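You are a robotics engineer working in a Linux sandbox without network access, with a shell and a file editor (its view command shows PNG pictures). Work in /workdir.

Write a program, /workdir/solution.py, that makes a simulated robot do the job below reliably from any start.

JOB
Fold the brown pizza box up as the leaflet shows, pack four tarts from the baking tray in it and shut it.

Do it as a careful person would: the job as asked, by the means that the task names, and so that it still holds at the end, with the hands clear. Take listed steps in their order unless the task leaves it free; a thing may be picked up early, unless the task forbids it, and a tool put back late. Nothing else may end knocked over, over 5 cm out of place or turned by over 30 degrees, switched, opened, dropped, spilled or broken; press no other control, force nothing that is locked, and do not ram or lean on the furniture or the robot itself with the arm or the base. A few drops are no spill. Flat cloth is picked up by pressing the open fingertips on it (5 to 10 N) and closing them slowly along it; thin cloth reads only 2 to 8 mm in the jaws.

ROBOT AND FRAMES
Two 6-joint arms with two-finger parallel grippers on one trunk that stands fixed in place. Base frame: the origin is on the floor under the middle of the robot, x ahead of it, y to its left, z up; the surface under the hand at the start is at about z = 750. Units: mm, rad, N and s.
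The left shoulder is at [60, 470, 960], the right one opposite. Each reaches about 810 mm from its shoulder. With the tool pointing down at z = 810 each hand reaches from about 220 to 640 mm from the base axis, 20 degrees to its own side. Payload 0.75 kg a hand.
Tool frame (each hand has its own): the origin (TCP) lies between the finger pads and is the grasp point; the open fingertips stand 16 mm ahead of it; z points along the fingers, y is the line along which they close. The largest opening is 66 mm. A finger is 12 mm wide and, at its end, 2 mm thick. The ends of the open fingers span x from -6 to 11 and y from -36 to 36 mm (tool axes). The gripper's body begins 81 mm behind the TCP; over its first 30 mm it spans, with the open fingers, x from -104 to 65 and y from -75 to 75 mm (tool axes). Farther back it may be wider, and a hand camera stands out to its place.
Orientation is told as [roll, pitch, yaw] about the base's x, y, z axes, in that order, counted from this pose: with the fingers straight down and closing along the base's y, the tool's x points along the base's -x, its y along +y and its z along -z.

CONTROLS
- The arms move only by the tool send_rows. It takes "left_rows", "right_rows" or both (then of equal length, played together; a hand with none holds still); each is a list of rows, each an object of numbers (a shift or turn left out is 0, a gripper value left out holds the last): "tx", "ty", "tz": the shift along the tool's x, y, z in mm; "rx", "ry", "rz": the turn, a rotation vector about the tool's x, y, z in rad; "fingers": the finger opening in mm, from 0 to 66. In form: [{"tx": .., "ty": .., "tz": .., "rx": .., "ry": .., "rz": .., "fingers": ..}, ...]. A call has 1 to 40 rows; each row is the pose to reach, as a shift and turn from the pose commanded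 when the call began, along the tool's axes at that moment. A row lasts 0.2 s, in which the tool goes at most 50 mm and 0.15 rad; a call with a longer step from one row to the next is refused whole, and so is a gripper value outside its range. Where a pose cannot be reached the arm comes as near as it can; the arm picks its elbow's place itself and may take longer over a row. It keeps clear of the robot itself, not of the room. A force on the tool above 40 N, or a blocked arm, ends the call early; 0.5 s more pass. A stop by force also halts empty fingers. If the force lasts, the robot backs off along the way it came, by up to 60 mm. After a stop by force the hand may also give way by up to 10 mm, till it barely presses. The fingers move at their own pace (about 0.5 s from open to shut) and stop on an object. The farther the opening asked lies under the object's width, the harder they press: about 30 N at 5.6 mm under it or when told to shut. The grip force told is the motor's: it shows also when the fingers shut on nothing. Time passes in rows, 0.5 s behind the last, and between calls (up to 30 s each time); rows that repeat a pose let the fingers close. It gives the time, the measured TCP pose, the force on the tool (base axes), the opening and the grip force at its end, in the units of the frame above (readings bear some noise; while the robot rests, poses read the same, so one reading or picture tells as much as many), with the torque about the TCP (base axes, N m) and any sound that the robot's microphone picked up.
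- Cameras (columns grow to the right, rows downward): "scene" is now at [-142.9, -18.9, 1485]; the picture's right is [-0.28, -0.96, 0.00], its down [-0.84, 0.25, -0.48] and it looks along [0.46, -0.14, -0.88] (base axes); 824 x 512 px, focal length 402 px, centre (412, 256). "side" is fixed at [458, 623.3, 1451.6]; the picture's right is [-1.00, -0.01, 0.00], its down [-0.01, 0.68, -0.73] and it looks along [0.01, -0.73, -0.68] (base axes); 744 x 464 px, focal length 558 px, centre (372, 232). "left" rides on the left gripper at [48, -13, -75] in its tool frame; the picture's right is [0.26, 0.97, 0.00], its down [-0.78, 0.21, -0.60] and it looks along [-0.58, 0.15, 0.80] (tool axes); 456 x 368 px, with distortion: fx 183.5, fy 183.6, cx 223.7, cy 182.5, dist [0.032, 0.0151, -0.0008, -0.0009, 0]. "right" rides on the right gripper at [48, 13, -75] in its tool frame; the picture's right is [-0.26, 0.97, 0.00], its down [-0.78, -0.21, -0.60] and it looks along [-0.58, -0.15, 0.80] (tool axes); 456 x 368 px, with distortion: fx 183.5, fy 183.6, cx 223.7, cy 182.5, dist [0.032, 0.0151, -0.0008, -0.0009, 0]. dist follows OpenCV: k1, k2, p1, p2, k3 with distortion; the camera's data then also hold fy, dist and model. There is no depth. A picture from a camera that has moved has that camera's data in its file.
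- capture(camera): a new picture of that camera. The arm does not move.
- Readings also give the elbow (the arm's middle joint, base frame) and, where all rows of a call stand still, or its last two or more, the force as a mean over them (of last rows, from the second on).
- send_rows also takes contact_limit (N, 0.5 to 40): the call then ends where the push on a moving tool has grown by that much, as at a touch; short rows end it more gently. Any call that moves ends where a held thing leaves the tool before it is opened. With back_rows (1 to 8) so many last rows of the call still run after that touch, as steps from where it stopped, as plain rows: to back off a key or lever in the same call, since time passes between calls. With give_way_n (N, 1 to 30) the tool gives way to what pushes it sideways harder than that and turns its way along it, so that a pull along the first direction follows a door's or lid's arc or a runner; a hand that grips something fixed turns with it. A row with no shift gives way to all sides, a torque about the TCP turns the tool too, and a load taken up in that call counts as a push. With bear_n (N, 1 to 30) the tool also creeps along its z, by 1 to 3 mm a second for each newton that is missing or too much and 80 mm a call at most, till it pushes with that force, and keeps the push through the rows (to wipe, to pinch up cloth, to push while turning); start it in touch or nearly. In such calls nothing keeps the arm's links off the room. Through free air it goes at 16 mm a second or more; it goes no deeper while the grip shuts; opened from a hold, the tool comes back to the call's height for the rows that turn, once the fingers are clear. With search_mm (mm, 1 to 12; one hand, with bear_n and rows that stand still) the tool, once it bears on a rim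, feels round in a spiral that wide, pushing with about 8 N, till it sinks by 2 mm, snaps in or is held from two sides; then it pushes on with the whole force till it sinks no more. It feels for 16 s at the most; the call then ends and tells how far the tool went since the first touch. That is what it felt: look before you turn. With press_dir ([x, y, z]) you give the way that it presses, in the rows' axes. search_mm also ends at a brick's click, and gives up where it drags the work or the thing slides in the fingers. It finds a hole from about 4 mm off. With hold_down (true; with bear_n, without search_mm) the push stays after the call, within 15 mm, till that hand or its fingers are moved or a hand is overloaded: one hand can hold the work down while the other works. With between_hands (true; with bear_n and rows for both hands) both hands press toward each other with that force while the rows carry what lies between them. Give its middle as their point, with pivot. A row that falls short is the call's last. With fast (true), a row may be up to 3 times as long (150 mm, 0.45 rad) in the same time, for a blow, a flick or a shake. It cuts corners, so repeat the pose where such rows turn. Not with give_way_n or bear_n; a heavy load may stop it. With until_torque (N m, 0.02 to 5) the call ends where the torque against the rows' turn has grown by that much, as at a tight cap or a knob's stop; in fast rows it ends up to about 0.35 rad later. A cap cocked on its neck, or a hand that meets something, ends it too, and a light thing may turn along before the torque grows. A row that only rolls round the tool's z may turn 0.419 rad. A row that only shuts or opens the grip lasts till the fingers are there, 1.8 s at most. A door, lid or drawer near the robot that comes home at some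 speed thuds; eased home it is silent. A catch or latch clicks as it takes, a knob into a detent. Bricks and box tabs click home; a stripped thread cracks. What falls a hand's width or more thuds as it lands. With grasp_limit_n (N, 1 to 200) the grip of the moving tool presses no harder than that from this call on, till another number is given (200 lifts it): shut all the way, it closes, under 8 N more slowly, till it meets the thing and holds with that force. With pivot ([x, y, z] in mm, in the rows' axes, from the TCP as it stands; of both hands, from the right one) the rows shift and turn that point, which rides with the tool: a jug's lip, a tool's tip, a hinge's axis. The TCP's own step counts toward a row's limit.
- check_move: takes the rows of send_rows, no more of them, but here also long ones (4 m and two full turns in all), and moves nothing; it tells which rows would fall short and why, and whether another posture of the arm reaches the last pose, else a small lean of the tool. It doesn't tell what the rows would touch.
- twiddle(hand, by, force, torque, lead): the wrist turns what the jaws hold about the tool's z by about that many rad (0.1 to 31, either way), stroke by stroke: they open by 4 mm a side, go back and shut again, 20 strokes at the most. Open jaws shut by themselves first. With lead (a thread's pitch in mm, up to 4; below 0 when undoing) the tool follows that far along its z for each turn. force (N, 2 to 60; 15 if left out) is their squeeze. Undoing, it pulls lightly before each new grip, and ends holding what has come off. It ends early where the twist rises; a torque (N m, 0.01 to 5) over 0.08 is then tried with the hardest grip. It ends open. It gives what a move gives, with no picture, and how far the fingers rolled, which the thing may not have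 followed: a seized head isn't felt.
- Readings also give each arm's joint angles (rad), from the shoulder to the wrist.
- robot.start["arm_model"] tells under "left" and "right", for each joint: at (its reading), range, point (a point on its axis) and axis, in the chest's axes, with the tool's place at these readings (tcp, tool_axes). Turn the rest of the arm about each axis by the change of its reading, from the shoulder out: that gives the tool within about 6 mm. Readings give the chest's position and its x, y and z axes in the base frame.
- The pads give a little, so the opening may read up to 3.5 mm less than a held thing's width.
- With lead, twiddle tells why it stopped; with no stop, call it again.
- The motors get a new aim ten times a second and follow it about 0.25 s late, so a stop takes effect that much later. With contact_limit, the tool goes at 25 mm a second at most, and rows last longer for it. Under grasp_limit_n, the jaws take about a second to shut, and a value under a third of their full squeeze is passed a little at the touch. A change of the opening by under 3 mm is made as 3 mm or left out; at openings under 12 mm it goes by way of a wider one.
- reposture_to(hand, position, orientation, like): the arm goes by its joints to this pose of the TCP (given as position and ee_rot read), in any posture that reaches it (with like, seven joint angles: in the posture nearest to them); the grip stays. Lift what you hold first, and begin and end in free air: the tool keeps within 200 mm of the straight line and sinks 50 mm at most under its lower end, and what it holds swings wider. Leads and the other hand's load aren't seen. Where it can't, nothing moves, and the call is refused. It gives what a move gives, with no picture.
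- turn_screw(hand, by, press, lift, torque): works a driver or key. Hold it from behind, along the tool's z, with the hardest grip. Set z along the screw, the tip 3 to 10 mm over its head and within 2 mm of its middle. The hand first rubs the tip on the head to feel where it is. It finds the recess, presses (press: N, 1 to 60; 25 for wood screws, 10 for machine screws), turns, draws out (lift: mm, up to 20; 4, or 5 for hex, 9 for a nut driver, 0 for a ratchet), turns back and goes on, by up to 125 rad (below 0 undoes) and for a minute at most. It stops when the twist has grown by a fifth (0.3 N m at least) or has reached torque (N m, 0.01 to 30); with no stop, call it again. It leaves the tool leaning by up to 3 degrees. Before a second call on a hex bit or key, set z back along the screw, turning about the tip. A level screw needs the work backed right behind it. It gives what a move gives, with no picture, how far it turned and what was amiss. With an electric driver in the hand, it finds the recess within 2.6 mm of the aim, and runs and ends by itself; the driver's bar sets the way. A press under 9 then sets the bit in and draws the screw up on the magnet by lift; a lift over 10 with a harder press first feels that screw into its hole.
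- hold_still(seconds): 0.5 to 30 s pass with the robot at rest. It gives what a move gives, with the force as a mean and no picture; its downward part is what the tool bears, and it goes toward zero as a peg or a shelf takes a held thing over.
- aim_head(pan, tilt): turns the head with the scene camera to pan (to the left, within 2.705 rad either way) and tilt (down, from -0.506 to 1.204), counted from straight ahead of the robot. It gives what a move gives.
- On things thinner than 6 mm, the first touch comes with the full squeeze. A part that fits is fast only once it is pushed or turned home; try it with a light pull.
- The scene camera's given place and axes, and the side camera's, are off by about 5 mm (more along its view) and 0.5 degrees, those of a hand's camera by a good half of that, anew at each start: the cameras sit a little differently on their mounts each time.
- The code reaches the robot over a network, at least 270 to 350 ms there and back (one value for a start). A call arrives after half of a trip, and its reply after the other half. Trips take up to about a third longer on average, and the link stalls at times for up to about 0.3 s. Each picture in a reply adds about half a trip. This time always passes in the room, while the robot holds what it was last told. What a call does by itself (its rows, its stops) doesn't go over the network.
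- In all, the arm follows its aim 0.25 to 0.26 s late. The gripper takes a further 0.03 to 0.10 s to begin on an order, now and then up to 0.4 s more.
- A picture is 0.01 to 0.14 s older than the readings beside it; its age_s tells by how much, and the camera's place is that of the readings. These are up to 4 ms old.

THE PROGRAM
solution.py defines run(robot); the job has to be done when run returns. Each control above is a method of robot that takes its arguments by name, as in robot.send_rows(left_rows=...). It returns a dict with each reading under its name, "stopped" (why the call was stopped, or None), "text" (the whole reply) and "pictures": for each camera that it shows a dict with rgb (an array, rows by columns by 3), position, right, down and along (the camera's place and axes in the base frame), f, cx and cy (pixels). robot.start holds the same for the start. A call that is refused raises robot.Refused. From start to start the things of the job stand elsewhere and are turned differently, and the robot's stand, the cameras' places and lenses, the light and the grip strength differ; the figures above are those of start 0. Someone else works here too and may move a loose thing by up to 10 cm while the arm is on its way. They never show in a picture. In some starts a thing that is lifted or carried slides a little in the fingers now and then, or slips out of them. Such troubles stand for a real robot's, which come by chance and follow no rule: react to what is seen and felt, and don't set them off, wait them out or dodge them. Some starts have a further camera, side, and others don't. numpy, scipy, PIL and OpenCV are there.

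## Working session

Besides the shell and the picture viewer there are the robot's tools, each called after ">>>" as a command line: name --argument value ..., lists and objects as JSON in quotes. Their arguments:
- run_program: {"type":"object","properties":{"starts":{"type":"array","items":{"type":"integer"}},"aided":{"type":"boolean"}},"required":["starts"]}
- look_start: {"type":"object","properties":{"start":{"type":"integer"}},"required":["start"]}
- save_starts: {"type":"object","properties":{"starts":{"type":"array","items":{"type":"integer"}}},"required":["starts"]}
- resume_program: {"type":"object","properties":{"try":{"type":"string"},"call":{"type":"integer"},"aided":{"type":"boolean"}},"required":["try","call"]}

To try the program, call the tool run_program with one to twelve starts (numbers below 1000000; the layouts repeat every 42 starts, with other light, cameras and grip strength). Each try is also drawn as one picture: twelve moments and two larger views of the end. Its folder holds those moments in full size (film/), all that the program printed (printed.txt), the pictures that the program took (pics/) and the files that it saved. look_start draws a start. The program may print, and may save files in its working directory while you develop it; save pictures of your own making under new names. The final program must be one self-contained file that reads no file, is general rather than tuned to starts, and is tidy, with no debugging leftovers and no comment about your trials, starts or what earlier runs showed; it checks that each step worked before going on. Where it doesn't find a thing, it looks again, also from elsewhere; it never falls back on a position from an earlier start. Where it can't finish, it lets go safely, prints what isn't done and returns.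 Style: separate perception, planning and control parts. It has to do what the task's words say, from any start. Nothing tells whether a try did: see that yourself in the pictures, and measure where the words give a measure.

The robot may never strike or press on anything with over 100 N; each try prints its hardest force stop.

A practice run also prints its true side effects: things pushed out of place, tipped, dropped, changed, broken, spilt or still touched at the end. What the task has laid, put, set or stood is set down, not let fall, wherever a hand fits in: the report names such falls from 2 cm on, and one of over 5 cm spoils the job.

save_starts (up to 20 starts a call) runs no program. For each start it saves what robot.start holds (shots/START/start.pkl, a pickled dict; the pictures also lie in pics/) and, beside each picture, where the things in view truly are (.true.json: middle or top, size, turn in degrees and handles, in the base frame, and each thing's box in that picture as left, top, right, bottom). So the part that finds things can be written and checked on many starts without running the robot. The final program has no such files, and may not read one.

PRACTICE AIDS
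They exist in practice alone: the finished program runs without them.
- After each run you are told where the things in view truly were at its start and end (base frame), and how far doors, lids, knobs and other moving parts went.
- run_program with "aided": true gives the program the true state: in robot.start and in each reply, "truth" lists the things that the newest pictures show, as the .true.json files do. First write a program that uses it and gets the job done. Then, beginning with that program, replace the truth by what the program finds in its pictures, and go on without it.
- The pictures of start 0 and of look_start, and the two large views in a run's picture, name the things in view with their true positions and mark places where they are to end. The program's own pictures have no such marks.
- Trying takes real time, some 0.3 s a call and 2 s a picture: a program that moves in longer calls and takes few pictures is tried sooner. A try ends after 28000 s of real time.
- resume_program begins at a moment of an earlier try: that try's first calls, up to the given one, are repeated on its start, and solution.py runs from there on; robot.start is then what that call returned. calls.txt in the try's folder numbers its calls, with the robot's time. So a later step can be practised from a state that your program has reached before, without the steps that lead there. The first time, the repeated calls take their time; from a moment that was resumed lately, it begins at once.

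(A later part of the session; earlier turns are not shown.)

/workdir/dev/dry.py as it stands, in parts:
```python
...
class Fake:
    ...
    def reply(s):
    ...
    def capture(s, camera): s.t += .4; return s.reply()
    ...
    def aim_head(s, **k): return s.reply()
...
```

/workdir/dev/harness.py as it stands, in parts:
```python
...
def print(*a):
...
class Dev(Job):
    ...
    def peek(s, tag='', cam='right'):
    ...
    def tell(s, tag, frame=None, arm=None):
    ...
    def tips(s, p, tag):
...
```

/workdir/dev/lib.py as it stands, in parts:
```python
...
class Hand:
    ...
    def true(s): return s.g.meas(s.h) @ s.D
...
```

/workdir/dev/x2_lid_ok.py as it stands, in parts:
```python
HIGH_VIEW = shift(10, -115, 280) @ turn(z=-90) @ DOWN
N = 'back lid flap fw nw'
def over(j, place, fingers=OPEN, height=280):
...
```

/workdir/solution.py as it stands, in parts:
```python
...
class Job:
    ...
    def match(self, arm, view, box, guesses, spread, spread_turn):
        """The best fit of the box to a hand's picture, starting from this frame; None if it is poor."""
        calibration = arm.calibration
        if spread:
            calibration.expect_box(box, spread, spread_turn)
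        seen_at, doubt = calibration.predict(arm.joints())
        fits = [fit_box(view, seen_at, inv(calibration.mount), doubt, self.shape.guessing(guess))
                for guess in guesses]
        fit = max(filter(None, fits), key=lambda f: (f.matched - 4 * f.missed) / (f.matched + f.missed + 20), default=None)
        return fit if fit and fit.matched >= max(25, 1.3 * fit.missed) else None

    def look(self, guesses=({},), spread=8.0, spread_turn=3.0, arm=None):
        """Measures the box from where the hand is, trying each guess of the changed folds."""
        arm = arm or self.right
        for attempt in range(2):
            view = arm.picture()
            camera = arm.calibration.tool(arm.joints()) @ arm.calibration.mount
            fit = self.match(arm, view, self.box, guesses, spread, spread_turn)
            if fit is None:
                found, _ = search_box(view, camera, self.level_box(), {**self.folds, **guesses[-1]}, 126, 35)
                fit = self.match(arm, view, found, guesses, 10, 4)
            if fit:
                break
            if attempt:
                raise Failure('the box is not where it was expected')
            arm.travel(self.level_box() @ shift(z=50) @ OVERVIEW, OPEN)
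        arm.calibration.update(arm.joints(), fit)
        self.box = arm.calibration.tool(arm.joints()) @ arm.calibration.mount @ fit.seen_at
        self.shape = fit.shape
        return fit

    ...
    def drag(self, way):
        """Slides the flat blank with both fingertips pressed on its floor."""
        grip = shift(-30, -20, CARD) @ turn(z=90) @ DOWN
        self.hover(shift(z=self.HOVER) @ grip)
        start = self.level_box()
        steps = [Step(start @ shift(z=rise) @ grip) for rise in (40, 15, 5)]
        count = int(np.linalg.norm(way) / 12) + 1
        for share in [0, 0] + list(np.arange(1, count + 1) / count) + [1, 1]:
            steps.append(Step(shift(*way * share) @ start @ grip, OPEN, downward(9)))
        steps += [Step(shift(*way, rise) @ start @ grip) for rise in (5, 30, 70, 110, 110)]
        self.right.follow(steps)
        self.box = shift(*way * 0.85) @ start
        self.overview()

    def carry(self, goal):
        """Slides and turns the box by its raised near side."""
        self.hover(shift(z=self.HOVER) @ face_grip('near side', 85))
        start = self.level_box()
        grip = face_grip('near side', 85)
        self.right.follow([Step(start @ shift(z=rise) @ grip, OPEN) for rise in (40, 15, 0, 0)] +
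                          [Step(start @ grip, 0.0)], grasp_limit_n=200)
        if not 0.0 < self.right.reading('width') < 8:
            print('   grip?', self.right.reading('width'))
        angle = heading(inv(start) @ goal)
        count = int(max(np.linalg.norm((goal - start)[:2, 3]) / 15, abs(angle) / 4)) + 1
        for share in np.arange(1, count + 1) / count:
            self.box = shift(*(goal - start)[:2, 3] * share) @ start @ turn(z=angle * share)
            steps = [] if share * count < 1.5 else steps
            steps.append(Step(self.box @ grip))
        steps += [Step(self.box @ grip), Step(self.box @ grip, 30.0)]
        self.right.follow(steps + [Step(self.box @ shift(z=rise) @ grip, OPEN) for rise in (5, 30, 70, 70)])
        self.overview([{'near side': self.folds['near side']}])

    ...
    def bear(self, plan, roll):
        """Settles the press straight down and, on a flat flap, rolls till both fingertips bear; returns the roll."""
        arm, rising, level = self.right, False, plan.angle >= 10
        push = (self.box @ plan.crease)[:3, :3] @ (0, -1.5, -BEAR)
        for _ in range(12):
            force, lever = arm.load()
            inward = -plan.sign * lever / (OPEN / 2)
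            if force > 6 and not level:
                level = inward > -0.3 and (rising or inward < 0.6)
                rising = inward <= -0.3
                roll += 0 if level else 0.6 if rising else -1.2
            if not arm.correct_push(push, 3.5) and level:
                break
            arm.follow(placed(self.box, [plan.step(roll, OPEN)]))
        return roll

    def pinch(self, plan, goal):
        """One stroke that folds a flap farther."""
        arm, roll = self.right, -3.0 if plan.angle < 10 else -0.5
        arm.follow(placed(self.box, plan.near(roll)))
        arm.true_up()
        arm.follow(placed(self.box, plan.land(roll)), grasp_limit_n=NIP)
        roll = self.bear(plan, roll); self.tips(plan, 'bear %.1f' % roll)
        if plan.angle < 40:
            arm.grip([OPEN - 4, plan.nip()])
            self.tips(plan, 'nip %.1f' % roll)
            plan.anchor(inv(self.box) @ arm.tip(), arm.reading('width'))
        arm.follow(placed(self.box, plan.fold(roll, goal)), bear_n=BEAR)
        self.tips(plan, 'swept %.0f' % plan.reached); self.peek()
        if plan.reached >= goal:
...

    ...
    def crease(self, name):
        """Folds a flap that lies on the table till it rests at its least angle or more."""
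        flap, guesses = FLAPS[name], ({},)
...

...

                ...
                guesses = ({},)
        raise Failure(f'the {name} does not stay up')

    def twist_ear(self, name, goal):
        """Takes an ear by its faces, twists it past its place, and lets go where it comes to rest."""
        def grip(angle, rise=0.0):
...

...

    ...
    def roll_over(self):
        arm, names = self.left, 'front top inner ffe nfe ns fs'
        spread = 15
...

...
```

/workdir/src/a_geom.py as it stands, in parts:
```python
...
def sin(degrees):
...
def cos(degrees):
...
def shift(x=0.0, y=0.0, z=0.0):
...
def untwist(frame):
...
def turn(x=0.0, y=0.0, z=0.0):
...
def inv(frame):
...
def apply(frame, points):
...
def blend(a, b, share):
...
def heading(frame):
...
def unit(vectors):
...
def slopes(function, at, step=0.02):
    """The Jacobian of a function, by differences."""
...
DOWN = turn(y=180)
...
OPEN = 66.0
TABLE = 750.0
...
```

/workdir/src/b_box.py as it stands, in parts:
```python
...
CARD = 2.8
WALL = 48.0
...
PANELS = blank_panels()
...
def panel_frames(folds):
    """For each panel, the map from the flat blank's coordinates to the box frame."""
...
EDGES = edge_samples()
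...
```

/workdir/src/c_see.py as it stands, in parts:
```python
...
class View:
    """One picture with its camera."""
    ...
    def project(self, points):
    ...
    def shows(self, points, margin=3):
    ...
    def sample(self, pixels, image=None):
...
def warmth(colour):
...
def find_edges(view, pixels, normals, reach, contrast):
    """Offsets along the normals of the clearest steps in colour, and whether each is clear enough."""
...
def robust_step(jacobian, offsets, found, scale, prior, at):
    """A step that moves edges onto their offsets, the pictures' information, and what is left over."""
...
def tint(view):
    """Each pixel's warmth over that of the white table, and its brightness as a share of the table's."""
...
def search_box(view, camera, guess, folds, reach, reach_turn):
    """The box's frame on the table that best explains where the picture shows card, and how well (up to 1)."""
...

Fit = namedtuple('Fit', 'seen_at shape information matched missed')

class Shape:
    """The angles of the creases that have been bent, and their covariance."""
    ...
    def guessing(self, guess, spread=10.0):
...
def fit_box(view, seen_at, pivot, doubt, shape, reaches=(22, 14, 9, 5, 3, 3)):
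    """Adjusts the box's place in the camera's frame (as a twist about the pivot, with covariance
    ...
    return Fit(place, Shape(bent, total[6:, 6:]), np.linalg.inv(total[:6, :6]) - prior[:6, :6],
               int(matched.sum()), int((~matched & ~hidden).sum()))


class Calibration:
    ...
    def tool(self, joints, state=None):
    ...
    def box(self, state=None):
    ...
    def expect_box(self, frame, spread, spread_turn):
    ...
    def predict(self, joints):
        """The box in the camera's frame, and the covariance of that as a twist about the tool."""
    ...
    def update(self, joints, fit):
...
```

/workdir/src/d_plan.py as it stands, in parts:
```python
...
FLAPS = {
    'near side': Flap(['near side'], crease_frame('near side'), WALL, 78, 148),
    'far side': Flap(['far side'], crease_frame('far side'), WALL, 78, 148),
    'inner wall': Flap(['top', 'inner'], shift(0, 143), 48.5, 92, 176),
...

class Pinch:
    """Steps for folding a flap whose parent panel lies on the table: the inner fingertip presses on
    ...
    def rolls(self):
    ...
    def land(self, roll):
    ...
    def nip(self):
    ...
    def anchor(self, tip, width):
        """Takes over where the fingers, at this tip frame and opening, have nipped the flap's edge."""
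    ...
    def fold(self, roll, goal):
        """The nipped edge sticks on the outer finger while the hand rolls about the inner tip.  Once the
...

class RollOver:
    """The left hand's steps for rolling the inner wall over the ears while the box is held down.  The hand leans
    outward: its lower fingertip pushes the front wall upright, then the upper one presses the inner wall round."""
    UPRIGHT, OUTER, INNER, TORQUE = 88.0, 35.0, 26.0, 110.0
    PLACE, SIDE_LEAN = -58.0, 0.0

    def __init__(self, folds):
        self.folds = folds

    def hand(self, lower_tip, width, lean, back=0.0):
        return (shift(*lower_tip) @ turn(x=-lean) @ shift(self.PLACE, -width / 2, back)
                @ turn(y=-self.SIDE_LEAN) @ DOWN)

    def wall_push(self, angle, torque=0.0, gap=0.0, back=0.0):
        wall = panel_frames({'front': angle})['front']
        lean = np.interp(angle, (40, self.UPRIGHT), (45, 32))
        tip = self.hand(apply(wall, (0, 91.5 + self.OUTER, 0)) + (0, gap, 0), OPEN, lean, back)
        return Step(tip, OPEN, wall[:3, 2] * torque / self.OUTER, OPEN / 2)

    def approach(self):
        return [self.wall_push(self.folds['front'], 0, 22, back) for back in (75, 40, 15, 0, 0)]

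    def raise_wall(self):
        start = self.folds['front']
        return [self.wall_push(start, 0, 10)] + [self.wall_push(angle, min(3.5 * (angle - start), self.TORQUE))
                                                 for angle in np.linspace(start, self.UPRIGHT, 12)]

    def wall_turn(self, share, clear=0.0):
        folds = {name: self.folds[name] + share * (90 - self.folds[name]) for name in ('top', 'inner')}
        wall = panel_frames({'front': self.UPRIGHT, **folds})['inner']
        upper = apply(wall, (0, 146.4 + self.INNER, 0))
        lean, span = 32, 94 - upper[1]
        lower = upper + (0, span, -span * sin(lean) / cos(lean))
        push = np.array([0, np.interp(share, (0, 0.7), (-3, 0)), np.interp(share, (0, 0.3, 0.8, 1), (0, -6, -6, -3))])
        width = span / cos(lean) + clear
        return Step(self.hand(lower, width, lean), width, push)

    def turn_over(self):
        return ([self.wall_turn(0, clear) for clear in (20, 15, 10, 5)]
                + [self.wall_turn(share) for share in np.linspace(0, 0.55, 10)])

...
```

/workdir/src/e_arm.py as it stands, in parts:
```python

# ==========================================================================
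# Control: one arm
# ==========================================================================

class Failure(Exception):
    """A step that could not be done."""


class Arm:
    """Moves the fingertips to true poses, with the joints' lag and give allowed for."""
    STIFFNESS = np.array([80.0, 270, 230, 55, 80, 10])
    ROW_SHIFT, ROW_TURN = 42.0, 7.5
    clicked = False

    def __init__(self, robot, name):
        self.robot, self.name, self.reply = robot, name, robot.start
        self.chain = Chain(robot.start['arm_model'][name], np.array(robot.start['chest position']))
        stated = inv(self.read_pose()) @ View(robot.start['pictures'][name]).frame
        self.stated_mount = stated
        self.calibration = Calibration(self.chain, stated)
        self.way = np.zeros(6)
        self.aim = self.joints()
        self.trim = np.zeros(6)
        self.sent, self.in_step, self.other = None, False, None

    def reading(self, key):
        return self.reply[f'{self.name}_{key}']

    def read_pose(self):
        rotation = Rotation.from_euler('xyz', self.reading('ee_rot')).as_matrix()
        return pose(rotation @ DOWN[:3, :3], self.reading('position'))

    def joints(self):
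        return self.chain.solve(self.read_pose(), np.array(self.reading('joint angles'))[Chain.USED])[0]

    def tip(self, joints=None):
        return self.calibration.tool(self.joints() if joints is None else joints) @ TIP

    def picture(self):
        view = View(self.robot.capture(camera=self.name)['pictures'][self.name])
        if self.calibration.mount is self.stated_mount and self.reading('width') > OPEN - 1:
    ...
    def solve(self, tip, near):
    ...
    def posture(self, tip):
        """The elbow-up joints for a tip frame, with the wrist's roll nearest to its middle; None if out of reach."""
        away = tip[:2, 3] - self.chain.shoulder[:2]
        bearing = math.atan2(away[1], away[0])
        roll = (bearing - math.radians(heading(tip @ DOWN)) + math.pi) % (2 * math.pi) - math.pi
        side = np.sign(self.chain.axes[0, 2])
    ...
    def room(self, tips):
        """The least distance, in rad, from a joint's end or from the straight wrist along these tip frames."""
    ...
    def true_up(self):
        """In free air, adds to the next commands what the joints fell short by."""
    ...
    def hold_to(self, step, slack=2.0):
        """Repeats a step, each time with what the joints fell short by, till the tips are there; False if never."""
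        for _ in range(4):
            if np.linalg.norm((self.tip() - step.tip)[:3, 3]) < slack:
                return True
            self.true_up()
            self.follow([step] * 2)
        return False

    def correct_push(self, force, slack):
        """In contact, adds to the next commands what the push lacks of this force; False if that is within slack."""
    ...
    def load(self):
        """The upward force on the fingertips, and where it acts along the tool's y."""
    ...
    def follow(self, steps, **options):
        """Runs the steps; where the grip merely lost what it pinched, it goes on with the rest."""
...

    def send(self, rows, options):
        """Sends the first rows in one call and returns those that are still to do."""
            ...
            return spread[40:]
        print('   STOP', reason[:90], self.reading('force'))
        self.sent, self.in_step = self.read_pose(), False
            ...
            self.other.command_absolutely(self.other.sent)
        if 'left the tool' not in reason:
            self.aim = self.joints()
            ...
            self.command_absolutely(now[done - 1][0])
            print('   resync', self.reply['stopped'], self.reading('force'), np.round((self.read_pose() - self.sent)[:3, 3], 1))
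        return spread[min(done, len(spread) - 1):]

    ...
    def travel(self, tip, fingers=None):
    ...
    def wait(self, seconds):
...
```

```bash
cd /workdir && cp -r src src_old && cat >> src/c_see.py <<'EOF'


TART_RADIUS, TART_HEIGHT, TRAY_FLOOR = 25.5, 20.0, 4.0


def yellowness(colour):
    lesser = np.minimum(colour[..., 0], colour[..., 1])
    return (lesser - colour[..., 2]) / (lesser + colour[..., 2] + 20)


def level_map(view, camera, image, corner, size, height, gap):
    """An image resampled on a level grid of the base frame: the grid, its values and where the picture shows it."""
    grid = np.dstack([*np.mgrid[:size[0]:gap, :size[1]:gap], np.zeros(np.ceil(np.divide(size, gap)).astype(int))])
    grid += (*corner, height)
    points = apply(inv(camera), grid)
    return grid, view.sample(view.project(points), image), view.shows(points)


def find_tarts(view, camera, corner=(210, -480), size=(490, 860)):
    """The middles of the tarts' tops, clearest first: yellow discs with no yellow round them."""
    yellow = yellowness(view.image)
    blue = view.image[..., 2]
    yellow -= np.median(yellow[blue >= np.percentile(blue, 88)])
    grid, yellow, shown = level_map(view, camera, yellow, corner, size, TABLE + TRAY_FLOOR + TART_HEIGHT, 2)
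    radius = np.hypot(*np.mgrid[-17:18, -17:18]) * 2

    def mean(kernel):
        kernel = (kernel / kernel.sum()).astype(np.float32)
        share = cv2.filter2D(shown.astype(np.float32), -1, kernel, borderType=cv2.BORDER_CONSTANT)
        return cv2.filter2D(yellow * shown, -1, kernel, borderType=cv2.BORDER_CONSTANT) / (share + 0.01), share

    (disc, share), (ring, _) = mean(radius < TART_RADIUS - 2), mean((radius > TART_RADIUS + 1) & (radius < 34))
    score, tarts = (disc - ring) * (share > 0.7) * (disc > 0.27), []
    while score.max() > 0.12:
        best = np.unravel_index(score.argmax(), score.shape)
        tarts.append(grid[best].copy()); SC.append((score[best], disc[best]))  #D
        score[np.linalg.norm(grid - grid[best], axis=-1) < 1.6 * TART_RADIUS] = 0
    return tarts


def pastry_to_ground(inner, outer):
    return (warmth(inner) - warmth(outer)) / 0.12


def fit_tart(view, camera, middle):
    """The middle of a tart's top, from its rim in a near picture; None if the rim is unclear."""
    outward = np.array([(cos(a), sin(a), 0) for a in range(0, 360, 6)])
    back, offset = inv(camera), np.zeros(3)
    along = np.cross((0, 0, 1), outward) @ camera[:3, :3]

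    def rim(x):
        return apply(back, middle + x + outward * TART_RADIUS)

    for reach in (8, 5, 3):
        pixels, normals, _ = view.normals(rim(offset), along, outward @ camera[:3, :3])
        offsets, found = find_edges(view, pixels, normals, reach, pastry_to_ground)
        found &= view.shows(rim(offset), 5)
        jacobian = slopes(lambda x: np.sum(view.project(rim(x)) * normals, 1), offset)
        step, _, left = robust_step(jacobian, offsets, found, max(1.5, reach / 3), np.eye(3) / 64, offset)
        offset += step
    return middle + offset if (found & (np.abs(left) < 2.5)).mean() > 0.5 else None


def table_edge(view):
    """The least x at which the scene picture shows the table before the robot."""
    warm, light = tint(view)
    grid, light, shown = level_map(view, view.frame, light * (warm < 0.1), (180, -760), (300, 1060), TABLE, 2)
    profile = np.percentile(light * shown, 70, axis=1)
    return grid[np.argmax(profile > 0.75 * np.median(profile[-50:])), 0, 0]
EOF
cat > dev/t20.py <<'EOF'
import pickle, sys, numpy as np, glob, time
g = {'SC': []}; exec(''.join(open(p).read() for p in sorted(glob.glob('/workdir/src/*.py'))), g); globals().update(g)
np.set_printoptions(precision=1, suppress=True, linewidth=200)
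for s in (1, 4, 10, 13, 18):
    log = pickle.load(open(f'/workdir/runs/054_start{s}/tarts.pkl', 'rb'))
    T = np.array([t['centre'] for t in log[0]['truth']]) + (0, 0, 10)
    for e in log:
        v = View(e['pic']); SC.clear(); t0 = time.time()
        found = find_tarts(v, v.frame)
        errs = [min(f - T, key=np.linalg.norm)[:2] for f in found]
        print(s, e['cam'], len(found), ' '.join('%s %.2f/%.2f' % (x, *sc) for x, sc in zip(errs, SC)), end=' ')
        if e['cam'] == 'scene': print('edge', table_edge(v), '%.2fs' % (time.time() - t0))
        else:
            t = min(found, key=lambda f: np.linalg.norm((f - e['pic']['position'])[:2] - 40 * unit((f[:2] - (60, 470))))); f = fit_tart(v, v.frame, t); print('fit', None if f is None else f - t)
for s in range(20):
    st = pickle.load(open(f'/workdir/shots/{s}/start.pkl', 'rb')); v = View(st['pictures']['scene']); SC.clear()
    found = find_tarts(v, v.frame); print(s, len(found), ' '.join('%.2f/%.2f' % sc for sc in SC), 'edge', table_edge(v))
EOF
python3 dev/t20.py
```

```text
1 scene 4 [ -5. -15.] 0.30/0.34 [ -7. -14.] 0.28/0.31 [ -7. -15.] 0.26/0.32 [ -8. -15.] 0.22/0.27 edge 216.0 0.14s
1 left 4 [ 3. -1.] 0.46/0.47 [3. 0.] 0.42/0.43 [4. 3.] 0.32/0.35 [1. 3.] 0.31/0.34 fit [-0.1  0.8 -1.2]
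1 left 3 [ 3. -1.] 0.45/0.45 [4. 3.] 0.29/0.32 [1. 1.] 0.27/0.29 fit [-1.1 -0.   0.2]
1 left 3 [ 3. -4.] 0.36/0.34 [ 1. -3.] 0.35/0.31 [4. 1.] 0.27/0.27 fit [-2.2  0.7  1.2]
1 left 2 [-1. -3.] 0.30/0.29 [2. 1.] 0.27/0.32 fit [-0.8  1.4  1.4]
1 left 3 [ 1. -1.] 0.43/0.42 [2. 3.] 0.30/0.33 [-1.  1.] 0.27/0.28 fit [ 0.8 -0.2 -0.1]
4 scene 4 [2. 7.] 0.33/0.38 [4. 7.] 0.31/0.38 [2. 6.] 0.29/0.35 [3. 7.] 0.28/0.35 edge 278.0 0.09s
4 left 4 [12. 15.] 0.48/0.48 [ 6. 15.] 0.48/0.48 [ 7. 23.] 0.40/0.41 [18. 28.] 0.27/0.28 fit [ 0.6  0.9 -3.1]
4 left 3 [ 2. 11.] 0.47/0.47 [10. 11.] 0.45/0.46 [ 1. 19.] 0.38/0.38 fit [ 2.1 -0.9 -3.7]
4 left 3 [0. 5.] 0.49/0.45 [-6.  3.] 0.41/0.37 [-13.  13.] 0.33/0.29 fit [ 2.8 -2.6 -6.7]
4 left 2 [0. 5.] 0.46/0.43 [-8.  1.] 0.37/0.33 fit [ 5.  -2.7 -8. ]
4 left 3 [2. 7.] 0.45/0.44 [ 8. 11.] 0.40/0.40 [-1. 17.] 0.35/0.35 fit [ 1.2  0.4 -4.4]
10 scene 4 [-2.  1.] 0.29/0.32 [-3.  2.] 0.27/0.31 [-3.  0.] 0.25/0.31 [-4.  3.] 0.24/0.29 edge 276.0 0.09s
10 left 4 [2. 9.] 0.50/0.43 [-1. 10.] 0.40/0.36 [ 0. 13.] 0.36/0.33 [ 3. 12.] 0.35/0.30 fit [ 0.1 -1.  -7.3]
10 left 2 [2. 7.] 0.49/0.41 [-2. 13.] 0.32/0.29 fit [-0.1  0.2 -3. ]
10 left 1 [-2.  9.] 0.40/0.32 fit [ 1.9 -1.8 -3.1]
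10 left 0  Traceback (most recent call last):
  File "/workdir/dev/t20.py", line 14, in <module>
    t = min(found, key=lambda f: np.linalg.norm((f - e['pic']['position'])[:2] - 40 * unit((f[:2] - (60, 470))))); f = fit_tart(v, v.frame, t); print('fit', None if f is None else f - t)
ValueError: min() iterable argument is empty
```

```bash
cd /workdir && sed -i 's/(share > 0.7) \* (disc > 0.27), \[\]/(share > 0.7), []/; s/while score.max() > 0.12:/while score.max() > 0.09:/' src/c_see.py && python3 dev/t20.py | cut -c1-200 | sed -e 's/\[[^]]*\] 0/0/g'
```

```text
1 scene 4 0.30/0.34 0.28/0.31 0.26/0.32 0.22/0.27 edge 216.0 0.10s
1 left 6 0.46/0.47 0.42/0.43 0.32/0.35 0.31/0.34 0.13/0.17 0.10/0.21 fit [-0.1  0.8 -1.2]
1 left 5 0.45/0.45 0.29/0.32 0.27/0.29 0.21/0.21 0.09/0.21 fit [-1.1 -0.   0.2]
1 left 6 0.36/0.34 0.35/0.31 0.27/0.27 0.25/0.23 0.13/0.13 0.10/0.16 fit [-2.2  0.7  1.2]
1 left 4 0.30/0.29 0.27/0.32 0.25/0.25 0.20/0.21 fit [-0.8  1.4  1.4]
1 left 3 0.43/0.42 0.30/0.33 0.27/0.28 fit [ 0.8 -0.2 -0.1]
4 scene 4 0.33/0.38 0.31/0.38 0.29/0.35 0.28/0.35 edge 278.0 0.08s
4 left 5 0.48/0.48 0.48/0.48 0.40/0.41 0.27/0.28 0.10/0.19 fit [ 0.6  0.9 -3.1]
4 left 7 0.47/0.47 0.45/0.46 0.38/0.38 0.17/0.18 0.11/0.19 0.10/0.16 0.10/0.15 fit [ 2.1 -0.9 -3.7]
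4 left 6 0.49/0.45 0.41/0.37 0.33/0.29 0.18/0.16 0.11/0.14 0.10/0.13 fit [ 2.8 -2.6 -6.7]
4 left 5 0.46/0.43 0.37/0.33 0.30/0.27 0.11/0.13 0.10/0.12 fit [ 5.  -2.7 -8. ]
4 left 5 0.45/0.44 0.40/0.40 0.35/0.35 0.13/0.13 0.10/0.19 fit [ 1.2  0.4 -4.4]
10 scene 4 0.29/0.32 0.27/0.31 0.25/0.31 0.24/0.29 edge 276.0 0.09s
10 left 7 0.50/0.43 0.40/0.36 0.36/0.33 0.35/0.30 0.11/0.17 0.09/0.12 0.09/0.17 fit [ 0.1 -1.  -7.3]
10 left 7 0.49/0.41 0.32/0.29 0.28/0.22 0.24/0.21 0.14/0.10 0.10/0.10 0.10/0.11 fit [-0.1  0.2 -3. ]
10 left 6 0.40/0.32 0.28/0.21 0.26/0.22 0.25/0.19 0.10/0.15 0.10/0.12 fit [ 1.9 -1.8 -3.1]
10 left 5 0.35/0.23 0.21/0.15 0.14/0.05 0.13/0.06 0.13/0.09 fit [ 1.7 -1.8 -2.8]
10 left 6 0.47/0.37 0.29/0.24 0.25/0.17 0.17/0.13 0.11/0.10 0.10/0.07 fit [-0.1 -0.1 -1.9]
13 scene 4 0.36/0.37 0.35/0.36 0.30/0.32 0.29/0.32 edge 222.0 0.09s
13 left 7 0.52/0.47 0.46/0.42 0.43/0.41 0.43/0.40 0.10/0.16 0.09/0.17 0.09/0.12 fit [-0.6  0.2  0.9]
13 left 6 0.52/0.47 0.41/0.39 0.40/0.37 0.24/0.20 0.11/0.15 0.10/0.17 fit [-0.4 -0.4  1. ]
13 left 6 0.48/0.46 0.48/0.42 0.38/0.35 0.38/0.37 0.10/0.17 0.09/0.16 fit [ 1.2 -1.  -1.5]
13 left 6 0.45/0.39 0.38/0.38 0.35/0.32 0.34/0.32 0.09/0.16 0.09/0.17 fit [ 1.  -0.5 -1.7]
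13 left 6 0.52/0.46 0.41/0.38 0.39/0.35 0.10/0.12 0.10/0.17 0.09/0.06 fit [-0.3 -0.6  0.6]
18 scene 8 0.37/0.42 0.36/0.43 0.33/0.37 0.29/0.34 0.10/0.21 0.10/0.20 0.09/0.20 0.09/0.21 edge 330.0 0.10s
18 left 5 0.49/0.48 0.36/0.40 0.35/0.35 0.35/0.36 0.09/0.19 fit [  3.   -0.5 -10.7]
18 left 5 0.49/0.47 0.31/0.32 0.29/0.33 0.15/0.14 0.09/0.17 fit [ 3.1 -0.3 -9.8]
18 left 6 0.41/0.36 0.31/0.28 0.26/0.26 0.22/0.22 0.13/0.16 0.10/0.15 fit [ 2.  -1.2 -5. ]
18 left 4 0.35/0.31 0.21/0.22 0.15/0.18 0.10/0.07 fit [ 3.5 -0.6 -4.2]
18 left 5 0.46/0.44 0.29/0.30 0.24/0.27 0.11/0.11 0.10/0.14 fit [ 3.4 -0.4 -9.3]
0 7 0.35/0.38 0.33/0.36 0.30/0.36 0.29/0.35 0.11/0.14 0.09/0.19 0.09/0.19 edge 274.0
1 5 0.30/0.34 0.27/0.29 0.25/0.30 0.21/0.26 0.09/0.14 edge 220.0
2 5 0.34/0.39 0.33/0.36 0.30/0.37 0.27/0.33 0.09/0.19 edge 230.0
3 6 0.28/0.32 0.25/0.32 0.21/0.27 0.18/0.29 0.10/0.13 0.09/0.13 edge 288.0
4 4 0.36/0.40 0.30/0.38 0.30/0.36 0.28/0.34 edge 280.0
5 6 0.34/0.38 0.31/0.36 0.28/0.34 0.27/0.34 0.12/0.20 0.12/0.18 edge 268.0
6 4 0.40/0.40 0.40/0.39 0.36/0.38 0.35/0.39 edge 230.0
7 7 0.38/0.39 0.36/0.37 0.32/0.35 0.29/0.32 0.11/0.12 0.10/0.18 0.09/0.11 edge 272.0
8 5 0.33/0.34 0.32/0.35 0.27/0.31 0.24/0.28 0.09/0.21 edge 218.0
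9 4 0.36/0.43 0.35/0.41 0.35/0.41 0.33/0.41 edge 214.0
10 4 0.28/0.31 0.28/0.31 0.24/0.30 0.23/0.26 edge 274.0
11 7 0.30/0.34 0.27/0.30 0.25/0.28 0.13/0.14 0.11/0.13 0.09/0.11 0.09/0.17 edge 272.0
12 11 0.39/0.42 0.39/0.42 0.31/0.36 0.31/0.36 0.10/0.19 0.10/0.21 0.10/0.20 0.09/0.21 0.09/0.20 0.09/0.20 0.09/0.20 edge 234.0
13 6 0.37/0.36 0.35/0.35 0.31/0.32 0.30/0.31 0.10/0.14 0.09/0.13 edge 224.0
14 7 0.38/0.40 0.35/0.38 0.34/0.35 0.29/0.33 0.10/0.25 0.09/0.20 0.09/0.19 edge 222.0
15 4 0.24/0.21 0.22/0.19 0.20/0.17 0.17/0.14 edge 222.0
16 11 0.34/0.32 0.31/0.29 0.25/0.24 0.24/0.25 0.12/0.19 0.10/0.05 0.10/0.17 0.10/0.15 0.09/0.16 0.09/0.16 0.09/0.20 edge 208.0
17 6 0.31/0.33 0.31/0.32 0.26/0.28 0.24/0.26 0.10/0.03 0.09/0.00 edge 270.0
18 8 0.38/0.44 0.35/0.42 0.34/0.39 0.30/0.35 0.11/0.20 0.10/0.20 0.10/0.21 0.09/0.21 edge 332.0
19 4 0.36/0.38 0.31/0.36 0.30/0.33 0.25/0.29 edge 228.0
```

```bash
cd /workdir && python3 - <<'EOF'
import re
s=open('src/c_see.py').read()
a=s.index('def find_tarts'); b=s.index('def table_edge')
s=s[:a]+'''def find_tarts(view, camera):
    """The middles of the tarts' tops, clearest first: discs that are yellower than what is round them."""
    grid, yellow, shown = level_map(view, camera, yellowness(view.image), (210, -480), (490, 860), TART_TOP, 2)
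    radius = np.hypot(*np.mgrid[-17:18, -17:18]) * 2

    def mean(kernel):
        kernel = (kernel / kernel.sum()).astype(np.float32)
        share = cv2.filter2D(shown.astype(np.float32), -1, kernel, borderType=cv2.BORDER_CONSTANT)
        return cv2.filter2D(yellow * shown, -1, kernel, borderType=cv2.BORDER_CONSTANT) / (share + 0.01), share

    (disc, share), (ring, _) = mean(radius < TART_RADIUS - 2), mean((radius > TART_RADIUS + 1) & (radius < 34))
    score, tarts = (disc - ring) * (share > 0.7), []
    while score.max() > 0.145:
        best = np.unravel_index(score.argmax(), score.shape)
        tarts.append(grid[best])
        SC.append((score[best], disc[best]))  #D
        score[np.linalg.norm(grid - grid[best], axis=-1) < 1.6 * TART_RADIUS] = 0
    return tarts


def pastry_to_ground(inner, outer):
    return (warmth(inner) - warmth(outer)) / 0.12


def fit_tart(view, camera, middle):
    """The middle of a tart's top, from its rim in a near picture; None if the rim is unclear."""
    outward = np.array([(cos(a), sin(a), 0) for a in range(0, 360, 6)])
    back, offset = inv(camera), np.zeros(3)
    along = np.cross((0, 0, 1), outward) @ camera[:3, :3]

    def rim(x):
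        return apply(back, middle + (x[0], x[1], 0) + outward * (TART_RADIUS + x[2]))

    for reach in (8, 5, 3):
        pixels, normals, _ = view.normals(rim(offset), along, outward @ camera[:3, :3])
        offsets, found = find_edges(view, pixels, normals, reach, pastry_to_ground)
        found &= view.shows(rim(offset), 5)
        jacobian = slopes(lambda x: np.sum(view.project(rim(x)) * normals, 1), offset)
        step, _, left = robust_step(jacobian, offsets, found, max(1.5, reach / 3), np.diag([0.02, 0.02, 0.5]), offset)
        offset += step
    return middle + (offset[0], offset[1], 0) if (found & (np.abs(left) < 2.5)).mean() > 0.4 else None


'''+s[b:]
s=s.replace('TART_RADIUS, TART_HEIGHT, TRAY_FLOOR = 25.5, 20.0, 4.0','TART_RADIUS, TART_HEIGHT, TART_TOP = 25.5, 20.0, TABLE + 24')
open('src/c_see.py','w').write(s)
EOF
cat > dev/t21.py <<'EOF'
import pickle, sys, numpy as np, glob, time, json
g = {'SC': []}; exec(''.join(open(p).read() for p in sorted(glob.glob('/workdir/src/[a-e]*.py'))), g); globals().update(g)
np.set_printoptions(precision=0, suppress=True, linewidth=200)
names=set()
for s in range(20):
    st = pickle.load(open(f'/workdir/shots/{s}/start.pkl', 'rb')); v = View(st['pictures']['scene'])
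    T = [t for f in glob.glob(f'/workdir/shots/{s}/pics/*.true.json') for t in json.load(open(f))['things']]
    names |= {t['name'] for t in T}
    get = lambda n: next((t for t in T if t['name'] == n), None)
    b = get('brown pizza box'); box = shift(*b['centre'][:2], 750) @ turn(z=b['yaw'] - 180)
    pts = apply(box, np.insert(EDGES[:, 1:3], 2, 0, 1)); e = table_edge(v)
    tarts = np.unique([t['centre'][:2] for t in T if t['name'] == 'tart'], axis=0)
    print(s, 'edge', e, 'box', box[:2, 3], '%.0f' % heading(box), 'xc-e %.0f' % (box[0, 3] - e), 'outline %.0f %.0f' % (pts[:, 0].min() - e, pts[:, 0].max() - e), 'tarts', tarts.mean(0), 'maxx-e %.0f miny %.0f' % (tarts[:, 0].max() - e, tarts[:, 1].min() - 25), np.sort(np.linalg.norm(tarts - (60, -470), axis=1)))
print(names)
EOF
python3 dev/t21.py
```

```text
0 edge 274.0 box [ 438. -149.] -24 xc-e 164 outline -64 337 tarts [532. 174.] maxx-e 309 miny 99 [744. 779. 822. 855.]
1 edge 220.0 box [ 333. -138.] -7 xc-e 113 outline -42 260 tarts [447. 225.] maxx-e 273 miny 154 [741. 775. 819. 851.]
2 edge 230.0 box [ 375. -146.] -16 xc-e 145 outline -51 307 tarts [424. 236.] maxx-e 243 miny 162 [735. 788. 805. 853.]
3 edge 288.0 box [ 511. -267.] -14 xc-e 223 outline 36 382 tarts [565. 100.] maxx-e 336 miny 16 [716. 725. 800. 809.]
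4 edge 280.0 box [ 426. -236.] -22 xc-e 146 outline -74 317 tarts [411.  84.] maxx-e 191 miny -1 [607. 625. 691. 706.]
5 edge 268.0 box [ 415. -205.] -23 xc-e 147 outline -77 319 tarts [473.  84.] maxx-e 251 miny 13 [634. 679. 708. 749.]
6 edge 230.0 box [ 366. -313.] -12 xc-e 136 outline -42 292 tarts [352.  10.] maxx-e 166 miny -59 [504. 553. 577. 620.]
7 edge 272.0 box [ 450. -150.] -37 xc-e 178 outline -92 362 tarts [410. 132.] maxx-e 181 miny 64 [639. 686. 712. 755.]
8 edge 218.0 box [ 371. -208.] -10 xc-e 153 outline -16 306 tarts [442. 228.] maxx-e 279 miny 148 [750. 760. 833. 843.]
9 edge 214.0 box [ 323. -152.] 9 xc-e 109 outline -42 274 tarts [436. 146.] maxx-e 274 miny 69 [662. 722. 727. 781.]
10 edge 274.0 box [ 418. -247.] 18 xc-e 144 outline -21 348 tarts [536.  68.] maxx-e 310 miny -5 [659. 715. 726. 778.]
11 edge 272.0 box [ 421. -241.] -32 xc-e 149 outline -106 329 tarts [543. 151.] maxx-e 316 miny 81 [727. 786. 792. 846.]
12 edge 234.0 box [ 434. -283.] -5 xc-e 200 outline 54 343 tarts [354.  52.] maxx-e 174 miny -27 [553. 565. 637. 647.]
13 edge 224.0 box [ 357. -168.] -20 xc-e 133 outline -79 301 tarts [431. 132.] maxx-e 260 miny 54 [658. 678. 740. 758.]
14 edge 222.0 box [ 409. -345.] 28 xc-e 187 outline 10 429 tarts [379.  46.] maxx-e 216 miny -38 [553. 585. 634. 661.]
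15 edge 222.0 box [ 439. -242.] -19 xc-e 217 outline 9 384 tarts [479.  66.] maxx-e 316 miny -18 [636. 644. 720. 727.]
16 edge 208.0 box [ 392. -313.] 9 xc-e 184 outline 33 349 tarts [420.  53.] maxx-e 256 miny -16 [577. 624. 651. 693.]
17 edge 270.0 box [ 392. -259.] 9 xc-e 122 outline -29 287 tarts [431.  62.] maxx-e 203 miny -5 [591. 641. 662. 707.]
18 edge 332.0 box [ 503. -144.] 9 xc-e 171 outline 20 336 tarts [538. 212.] maxx-e 256 miny 137 [774. 832. 837. 892.]
19 edge 228.0 box [ 364. -155.] -15 xc-e 136 outline -56 297 tarts [491. 215.] maxx-e 317 miny 136 [750. 804. 819. 868.]
{'tart', 'brown pizza box right side', 'brown pizza box front wall', 'red towel', 'brown pizza box inner wall', 'brown pizza box right front ear', 'brown pizza box right lid wing', 'brown pizza box left front ear', 'baking tray', 'brown pizza box right back ear', 'brown pizza box back wall', 'brown pizza box inside', 'brown pizza box lid', 'brown pizza box left side', 'brown pizza box left lid wing', 'brown pizza box left back ear', 'brown pizza box', 'brown pizza box wall top'}
```

```bash
cd /workdir && python3 - <<'EOF'
s=open('src/d_plan.py').read()
pinch=s[s.index('class Pinch:'):s.index('class RollOver:')]
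head='''

# ==========================================================================
# Planning: places and steps, in the box frame unless said otherwise
# ==========================================================================

# A tip frame, the opening, the force to push with and how far along the tool's y that force acts.
Step = namedtuple('Step', 'tip fingers push lever', defaults=(None, np.zeros(3), 0.0))
PRESS, HOVER, OVER_LID = 14.0, 70.0, 280.0

PARKS = {'left': shift(300, 420, 980) @ turn(z=-15) @ DOWN, 'right': shift(280, -580, 1030) @ turn(z=-20) @ DOWN}
LOW_VIEW = shift(-20, -120, 140) @ turn(z=90) @ DOWN
HIGH_VIEW = shift(10, -115, OVER_LID) @ turn(z=-90) @ DOWN
SURVEYS = {
    'right': [shift(0, -130, 140) @ turn(z=90) @ DOWN,
              shift(-130, -150, 110) @ turn(x=30) @ DOWN,
              shift(-30, -40, 140) @ turn(z=-70) @ turn(x=30) @ DOWN,
              shift(-70, -60, 90) @ turn(z=90) @ turn(x=35) @ DOWN],
    'left': [shift(0, 150, 140) @ turn(x=-20) @ turn(z=-90) @ DOWN,
             shift(-70, 90, 130) @ turn(x=-25) @ DOWN,
             shift(-30, 110, 110) @ turn(x=-35) @ turn(z=-50) @ DOWN]}


def downward(force):
    return np.array([0, 0, -force])


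def above(tip, rises, fingers=None):
    return [Step(shift(z=rise) @ tip, fingers) for rise in rises]


def behind(tip, distances, fingers=None):
    return [Step(tip @ shift(z=-distance), fingers) for distance in distances]


def pressing(tip, forces):
    return [Step(tip, None, downward(force)) for force in forces]


def between(start, end, count):
    """Folds on the way from one set to another."""
    return [{**start, **{name: start.get(name, 0.0) * (1 - share) + angle * share for name, angle in end.items()}}
            for share in np.linspace(0, 1, count)]


def rest_after(angle):
    """Where a crease comes to rest after it was held at this angle."""
    return 0.64 * angle - 6.5


# ---- where the box is worked on (base frame) ----

def first_station(box, edge):
    """The nearest place where the flat blank's near side lies on the table and within reach."""
    x = np.clip(box[0, 3], edge + 160, max(edge + 160, 500))
    y = np.clip(box[1, 3], -420, math.sqrt(max(450 ** 2 - (x - 60) ** 2, 140 ** 2)) - 470)
    return shift(x, y, TABLE) @ turn(z=heading(box))


def folding_station(edge, tarts):
    return shift(max(edge + 150, 385), min(-290, min(tart[1] for tart in tarts) - 280), TABLE)


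def shared_station(edge, tarts):
    """A place that both hands reach, clear of the tarts."""
    y = np.clip(min(tart[1] for tart in tarts) - 210, -240, -205)
    return shift(np.clip(edge + 130, 360, 402 + (y + 205) * 0.8), y, TABLE)


# ---- the walls ----

def crease_frame(name):
    """A panel's crease in the flat blank's coordinates, with y toward the panel."""
    panel = PANELS[name]
    return shift(*panel.crease) @ turn(z=math.degrees(math.atan2(panel.axis[1], panel.axis[0])))


DRAG_GRIP = shift(-30, -20, CARD) @ turn(z=90) @ DOWN
CARRY_GRIP = crease_frame('near side') @ shift(z=CARD / 2) @ turn(x=-5) @ shift(z=WALL - 16) @ DOWN

# What is folded by pinching: its hinges, crease and length, the least angle to rest at and the angle to bend it to.
Flap = namedtuple('Flap', 'hinges crease length least goal')
FLAPS = {
    'near side': Flap(['near side'], crease_frame('near side'), WALL, 78, 148),
    'far side': Flap(['far side'], crease_frame('far side'), WALL, 78, 148),
    'inner wall': Flap(['top', 'inner'], shift(0, 143), 48.5, 90, 176),
    'front wall': Flap(['front'], crease_frame('front'), 54.5, 27, 85),
}

# The hand's yaw on each ear before it is folded, which leaves the wrist room to twist it.
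EARS = {'far back ear': 90, 'near back ear': -90, 'near front ear': 90, 'far front ear': -90}


def ear_grip(name, folds, radius=30.0, depth=15.0):
    """The tip frame that holds an ear by its faces from above."""
    side = PANELS[name].parent
    x, y = PANELS[side].crease[0], PANELS[name].crease[1]
    upright = shift(x, y + math.copysign(radius, y), WALL - depth) @ turn(z=EARS[name]) @ DOWN
    return panel_frames(folds)[name] @ inv(panel_frames({side: 90})[name]) @ upright


'''
tail='''class RollOver:
    """The left hand's steps for rolling the inner wall over the ears while the box is held down.  The hand leans
    outward: its lower fingertip pushes the front wall upright, then the upper one presses the inner wall round."""
    UPRIGHT, OUTER, INNER, TORQUE, PLACE = 88.0, 35.0, 26.0, 110.0, -58.0

    def __init__(self, folds):
        self.folds = folds

    def hand(self, lower_tip, width, lean, back=0.0):
        return shift(*lower_tip) @ turn(x=-lean) @ shift(self.PLACE, -width / 2, back) @ DOWN

    def wall_push(self, angle, torque=0.0, gap=0.0, back=0.0):
        wall = panel_frames({'front': angle})['front']
        lean = np.interp(angle, (40, self.UPRIGHT), (45, 32))
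        tip = self.hand(apply(wall, (0, 91.5 + self.OUTER, 0)) + (0, gap, 0), OPEN, lean, back)
        return Step(tip, OPEN, wall[:3, 2] * torque / self.OUTER, OPEN / 2)

    def approach(self):
        return [self.wall_push(self.folds['front'], 0, 22, back) for back in (75, 40, 15, 0, 0)]

    def raise_wall(self):
        start = self.folds['front']
        return [self.wall_push(start, 0, 10)] + [self.wall_push(angle, min(3.5 * (angle - start), self.TORQUE))
                                                 for angle in np.linspace(start, self.UPRIGHT, 12)]

    def wall_turn(self, share, clear=0.0):
        folds = {name: self.folds[name] + share * (90 - self.folds[name]) for name in ('top', 'inner')}
        wall = panel_frames({'front': self.UPRIGHT, **folds})['inner']
        upper = apply(wall, (0, 146.4 + self.INNER, 0))
        lean, span = 32, 94 - upper[1]
        lower = upper + (0, span, -span * sin(lean) / cos(lean))
        push = np.array([0, np.interp(share, (0, 0.7), (-3, 0)), np.interp(share, (0, 0.3, 0.8, 1), (0, -6, -6, -3))])
        width = span / cos(lean) + clear
        return Step(self.hand(lower, width, lean), width, push)

    def turn_over(self):
        return ([self.wall_turn(0, clear) for clear in (20, 15, 10, 5)]
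                + [self.wall_turn(share) for share in np.linspace(0, 0.55, 10)])

    @staticmethod
    def release(tip):
        return [Step(tip @ shift(z=-back), width) for width, back in ((30, 0), (36, 10), (42, 30), (55, 60), (OPEN, 90))]


PIN = shift(0, -45, CARD) @ turn(x=15) @ turn(z=90) @ DOWN
RIDGE = shift(-55, 75, 49) @ turn(x=-40) @ DOWN
WALLS_LOCKED = {'front': 90, 'top': 82, 'inner': 98, 'near side': 89, 'far side': 89,
                'near front ear': 90, 'far front ear': 90}


def astride(width, height, gap=0.0):
    """The right hand astride the front wall, with the outer fingertip this gap outside it."""
    return Step(shift(56, 93 + gap - width / 2, height) @ turn(y=13) @ DOWN, width)


# ---- the lid ----

FRONT_GRIP = shift(45, 88.5, 28) @ DOWN
SIDE_GRIP = shift(-86.5, 33, 30) @ turn(x=-45) @ turn(z=-90) @ DOWN
LID_BENT, LID_STANDING, LID_LAID_BACK = {'back': 52, 'lid': 74}, {'back': 46, 'lid': 40}, {'back': 42, 'lid': 25}

# A panel on the lid: where along its crease the hand holds it, the hand's lean along that crease,
# the least angle to rest at and the angle to bend it to.
Tab = namedtuple('Tab', 'place lean least goal')
TABS = {'far wing': Tab(-281, 57, 80, 154), 'near wing': Tab(-283, -62, 80, 154), 'flap': Tab(0, 0, 40, 100)}


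def tipping(angles):
    """Steps that tip the box backward by its front wall, so that the back wall bends against the table."""
    hinge = shift(0, -91.5, CARD / 2)
    return [Step(hinge @ turn(x=angle) @ inv(hinge) @ FRONT_GRIP, None, downward(min(5, angle / 5))) for angle in angles]


def tab_grip(name, flipped, folds, radius=27.0):
    """The tip frame that holds a wing or the flap by its faces, this far from its crease."""
    crease = panel_frames(folds)['lid'] @ shift(0, TABS[name].place) @ crease_frame(name) @ shift(z=CARD / 2)
    return (crease @ turn(x=folds.get(name, 0.0) - 90) @ shift(z=radius) @ turn(y=TABS[name].lean)
            @ DOWN @ turn(z=180 * flipped))


# ---- shutting ----

SHUT = {'back': 89, 'lid': 93, 'flap': 87}
HALF_SHUT = {'back': 90, 'lid': 68}
SHUTTING_X = -20.0


def on_lid(flipped, back, lid, lean, gap):
    """The tip frame with one fingertip on the lid, 55 mm from its crease, and the other behind the back wall."""
    spot = apply(panel_frames({'back': back, 'lid': lid})['lid'], (SHUTTING_X, -194.5, 0))
    return shift(*spot) @ shift(0, -gap) @ turn(x=lean) @ shift(0, -OPEN / 2 - 1) @ turn(z=180 * flipped) @ DOWN


def lowering(flipped, folds):
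    """Steps that bring the back wall upright and the lid down till its flap hangs before the front wall."""
    start = folds['back'], folds['lid']
    way = np.array([(*start, 50, 25), (*start, 50, 0), (max(start[0], 65), max(start[1], 55), 45, -2),
                    (85, max(start[1], 62), 40, -3), (90, 68, 37, -3)])
    return [Step(on_lid(flipped, *(a + share * (b - a))), None, np.array([0, 1.5, -leg]) * (leg > 0))
            for leg, (a, b) in enumerate(zip(way, way[1:])) for share in np.linspace(0, 1, 6)[1:]]


def lid_press(flipped, angle, force):
    return [Step(on_lid(flipped, 90, angle, 37 - (angle - 68) * 0.85, -3), None, np.array([0, 1.5, -force]))] * 3


def horn(y, z, push=0.0):
    """The left hand's shut fingers as a slope that guides the flap in behind the front wall."""
    return Step(shift(SHUTTING_X, y + 2, z) @ turn(x=-38) @ DOWN, 0.0, np.array([0, -push, 0]))


def guiding(height):
    """Steps that push the flap's edge, which hangs at this height, in over the front wall."""
    way = [(104, height, 0), (96, height - 2, 1), (90, height - 5, 2), (90, height - 5, 2), (83, height - 8, 3),
           (77, height - 11, 3), (77, height - 11, 3), (75, 64, 3), (75, 59, 3), (75, 55, 3), (75, 55, 3)]
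    return [horn(*place) for place in way]


# ---- the tarts ----

TART_PLACES = [(-31, -25), (31, -25), (31, 36), (-31, 36)]
TART_IN_BOX = CARD + TART_HEIGHT
TART_CARRIED, TART_OVER_WALL = TART_HEIGHT + 32, TART_HEIGHT + 60


def tart_grip(middle, yaw, lean=0.0):
    """The tip frame that holds a tart by its rim, given the middle of its top."""
    return shift(*middle) @ turn(z=yaw) @ turn(y=-lean) @ DOWN @ shift(z=14)


def in_box(box, tart):
    return np.abs(apply(inv(box), tart)[:2]).max() < 80


def free_place(packed):
    """The next place in the box, given the places of the tarts that are in it."""
    def gap(place):
        return min([np.linalg.norm(tart[:2] - place) for tart in packed], default=np.inf)

    spare = [(x, y) for y in range(-35, 46, 5) for x in range(-45, 46, 5)]
    return next((place for place in TART_PLACES if gap(place) > 2 * TART_RADIUS + 2), None) or max(spare, key=gap)


def handover_places(box, edge, tray_places, tarts):
    """Where a tart can be put down for the other hand (base frame): free places on the tray, then on the table."""
    table = [np.array([x, y, TABLE + TART_HEIGHT]) for x in np.arange(edge + 45, 560, 15) for y in range(-110, 140, 15)]
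    table = [place for place in table if all(np.linalg.norm(place - other) > 100 for other in tray_places)]
    table.sort(key=lambda place: np.linalg.norm(place[:2] - (380, -20)))
    return [place for place in tray_places + table
            if apply(inv(box), place)[1] > 155 and all(np.linalg.norm(place - tart) > 70 for tart in tarts)]


def straight(a, b, fingers=None, pace=18.0):
    change = untwist(inv(a) @ b)
    count = int(max(np.linalg.norm(change[:3]) / pace, np.linalg.norm(change[3:]) / 6)) + 1
    return [Step(blend(a, b, share), fingers) for share in np.arange(1, count + 1) / count]
'''
open('src/d_plan.py','w').write(head+pinch+tail)

s=open('src/e_arm.py').read()
s=s.replace("    clicked = False\n","")
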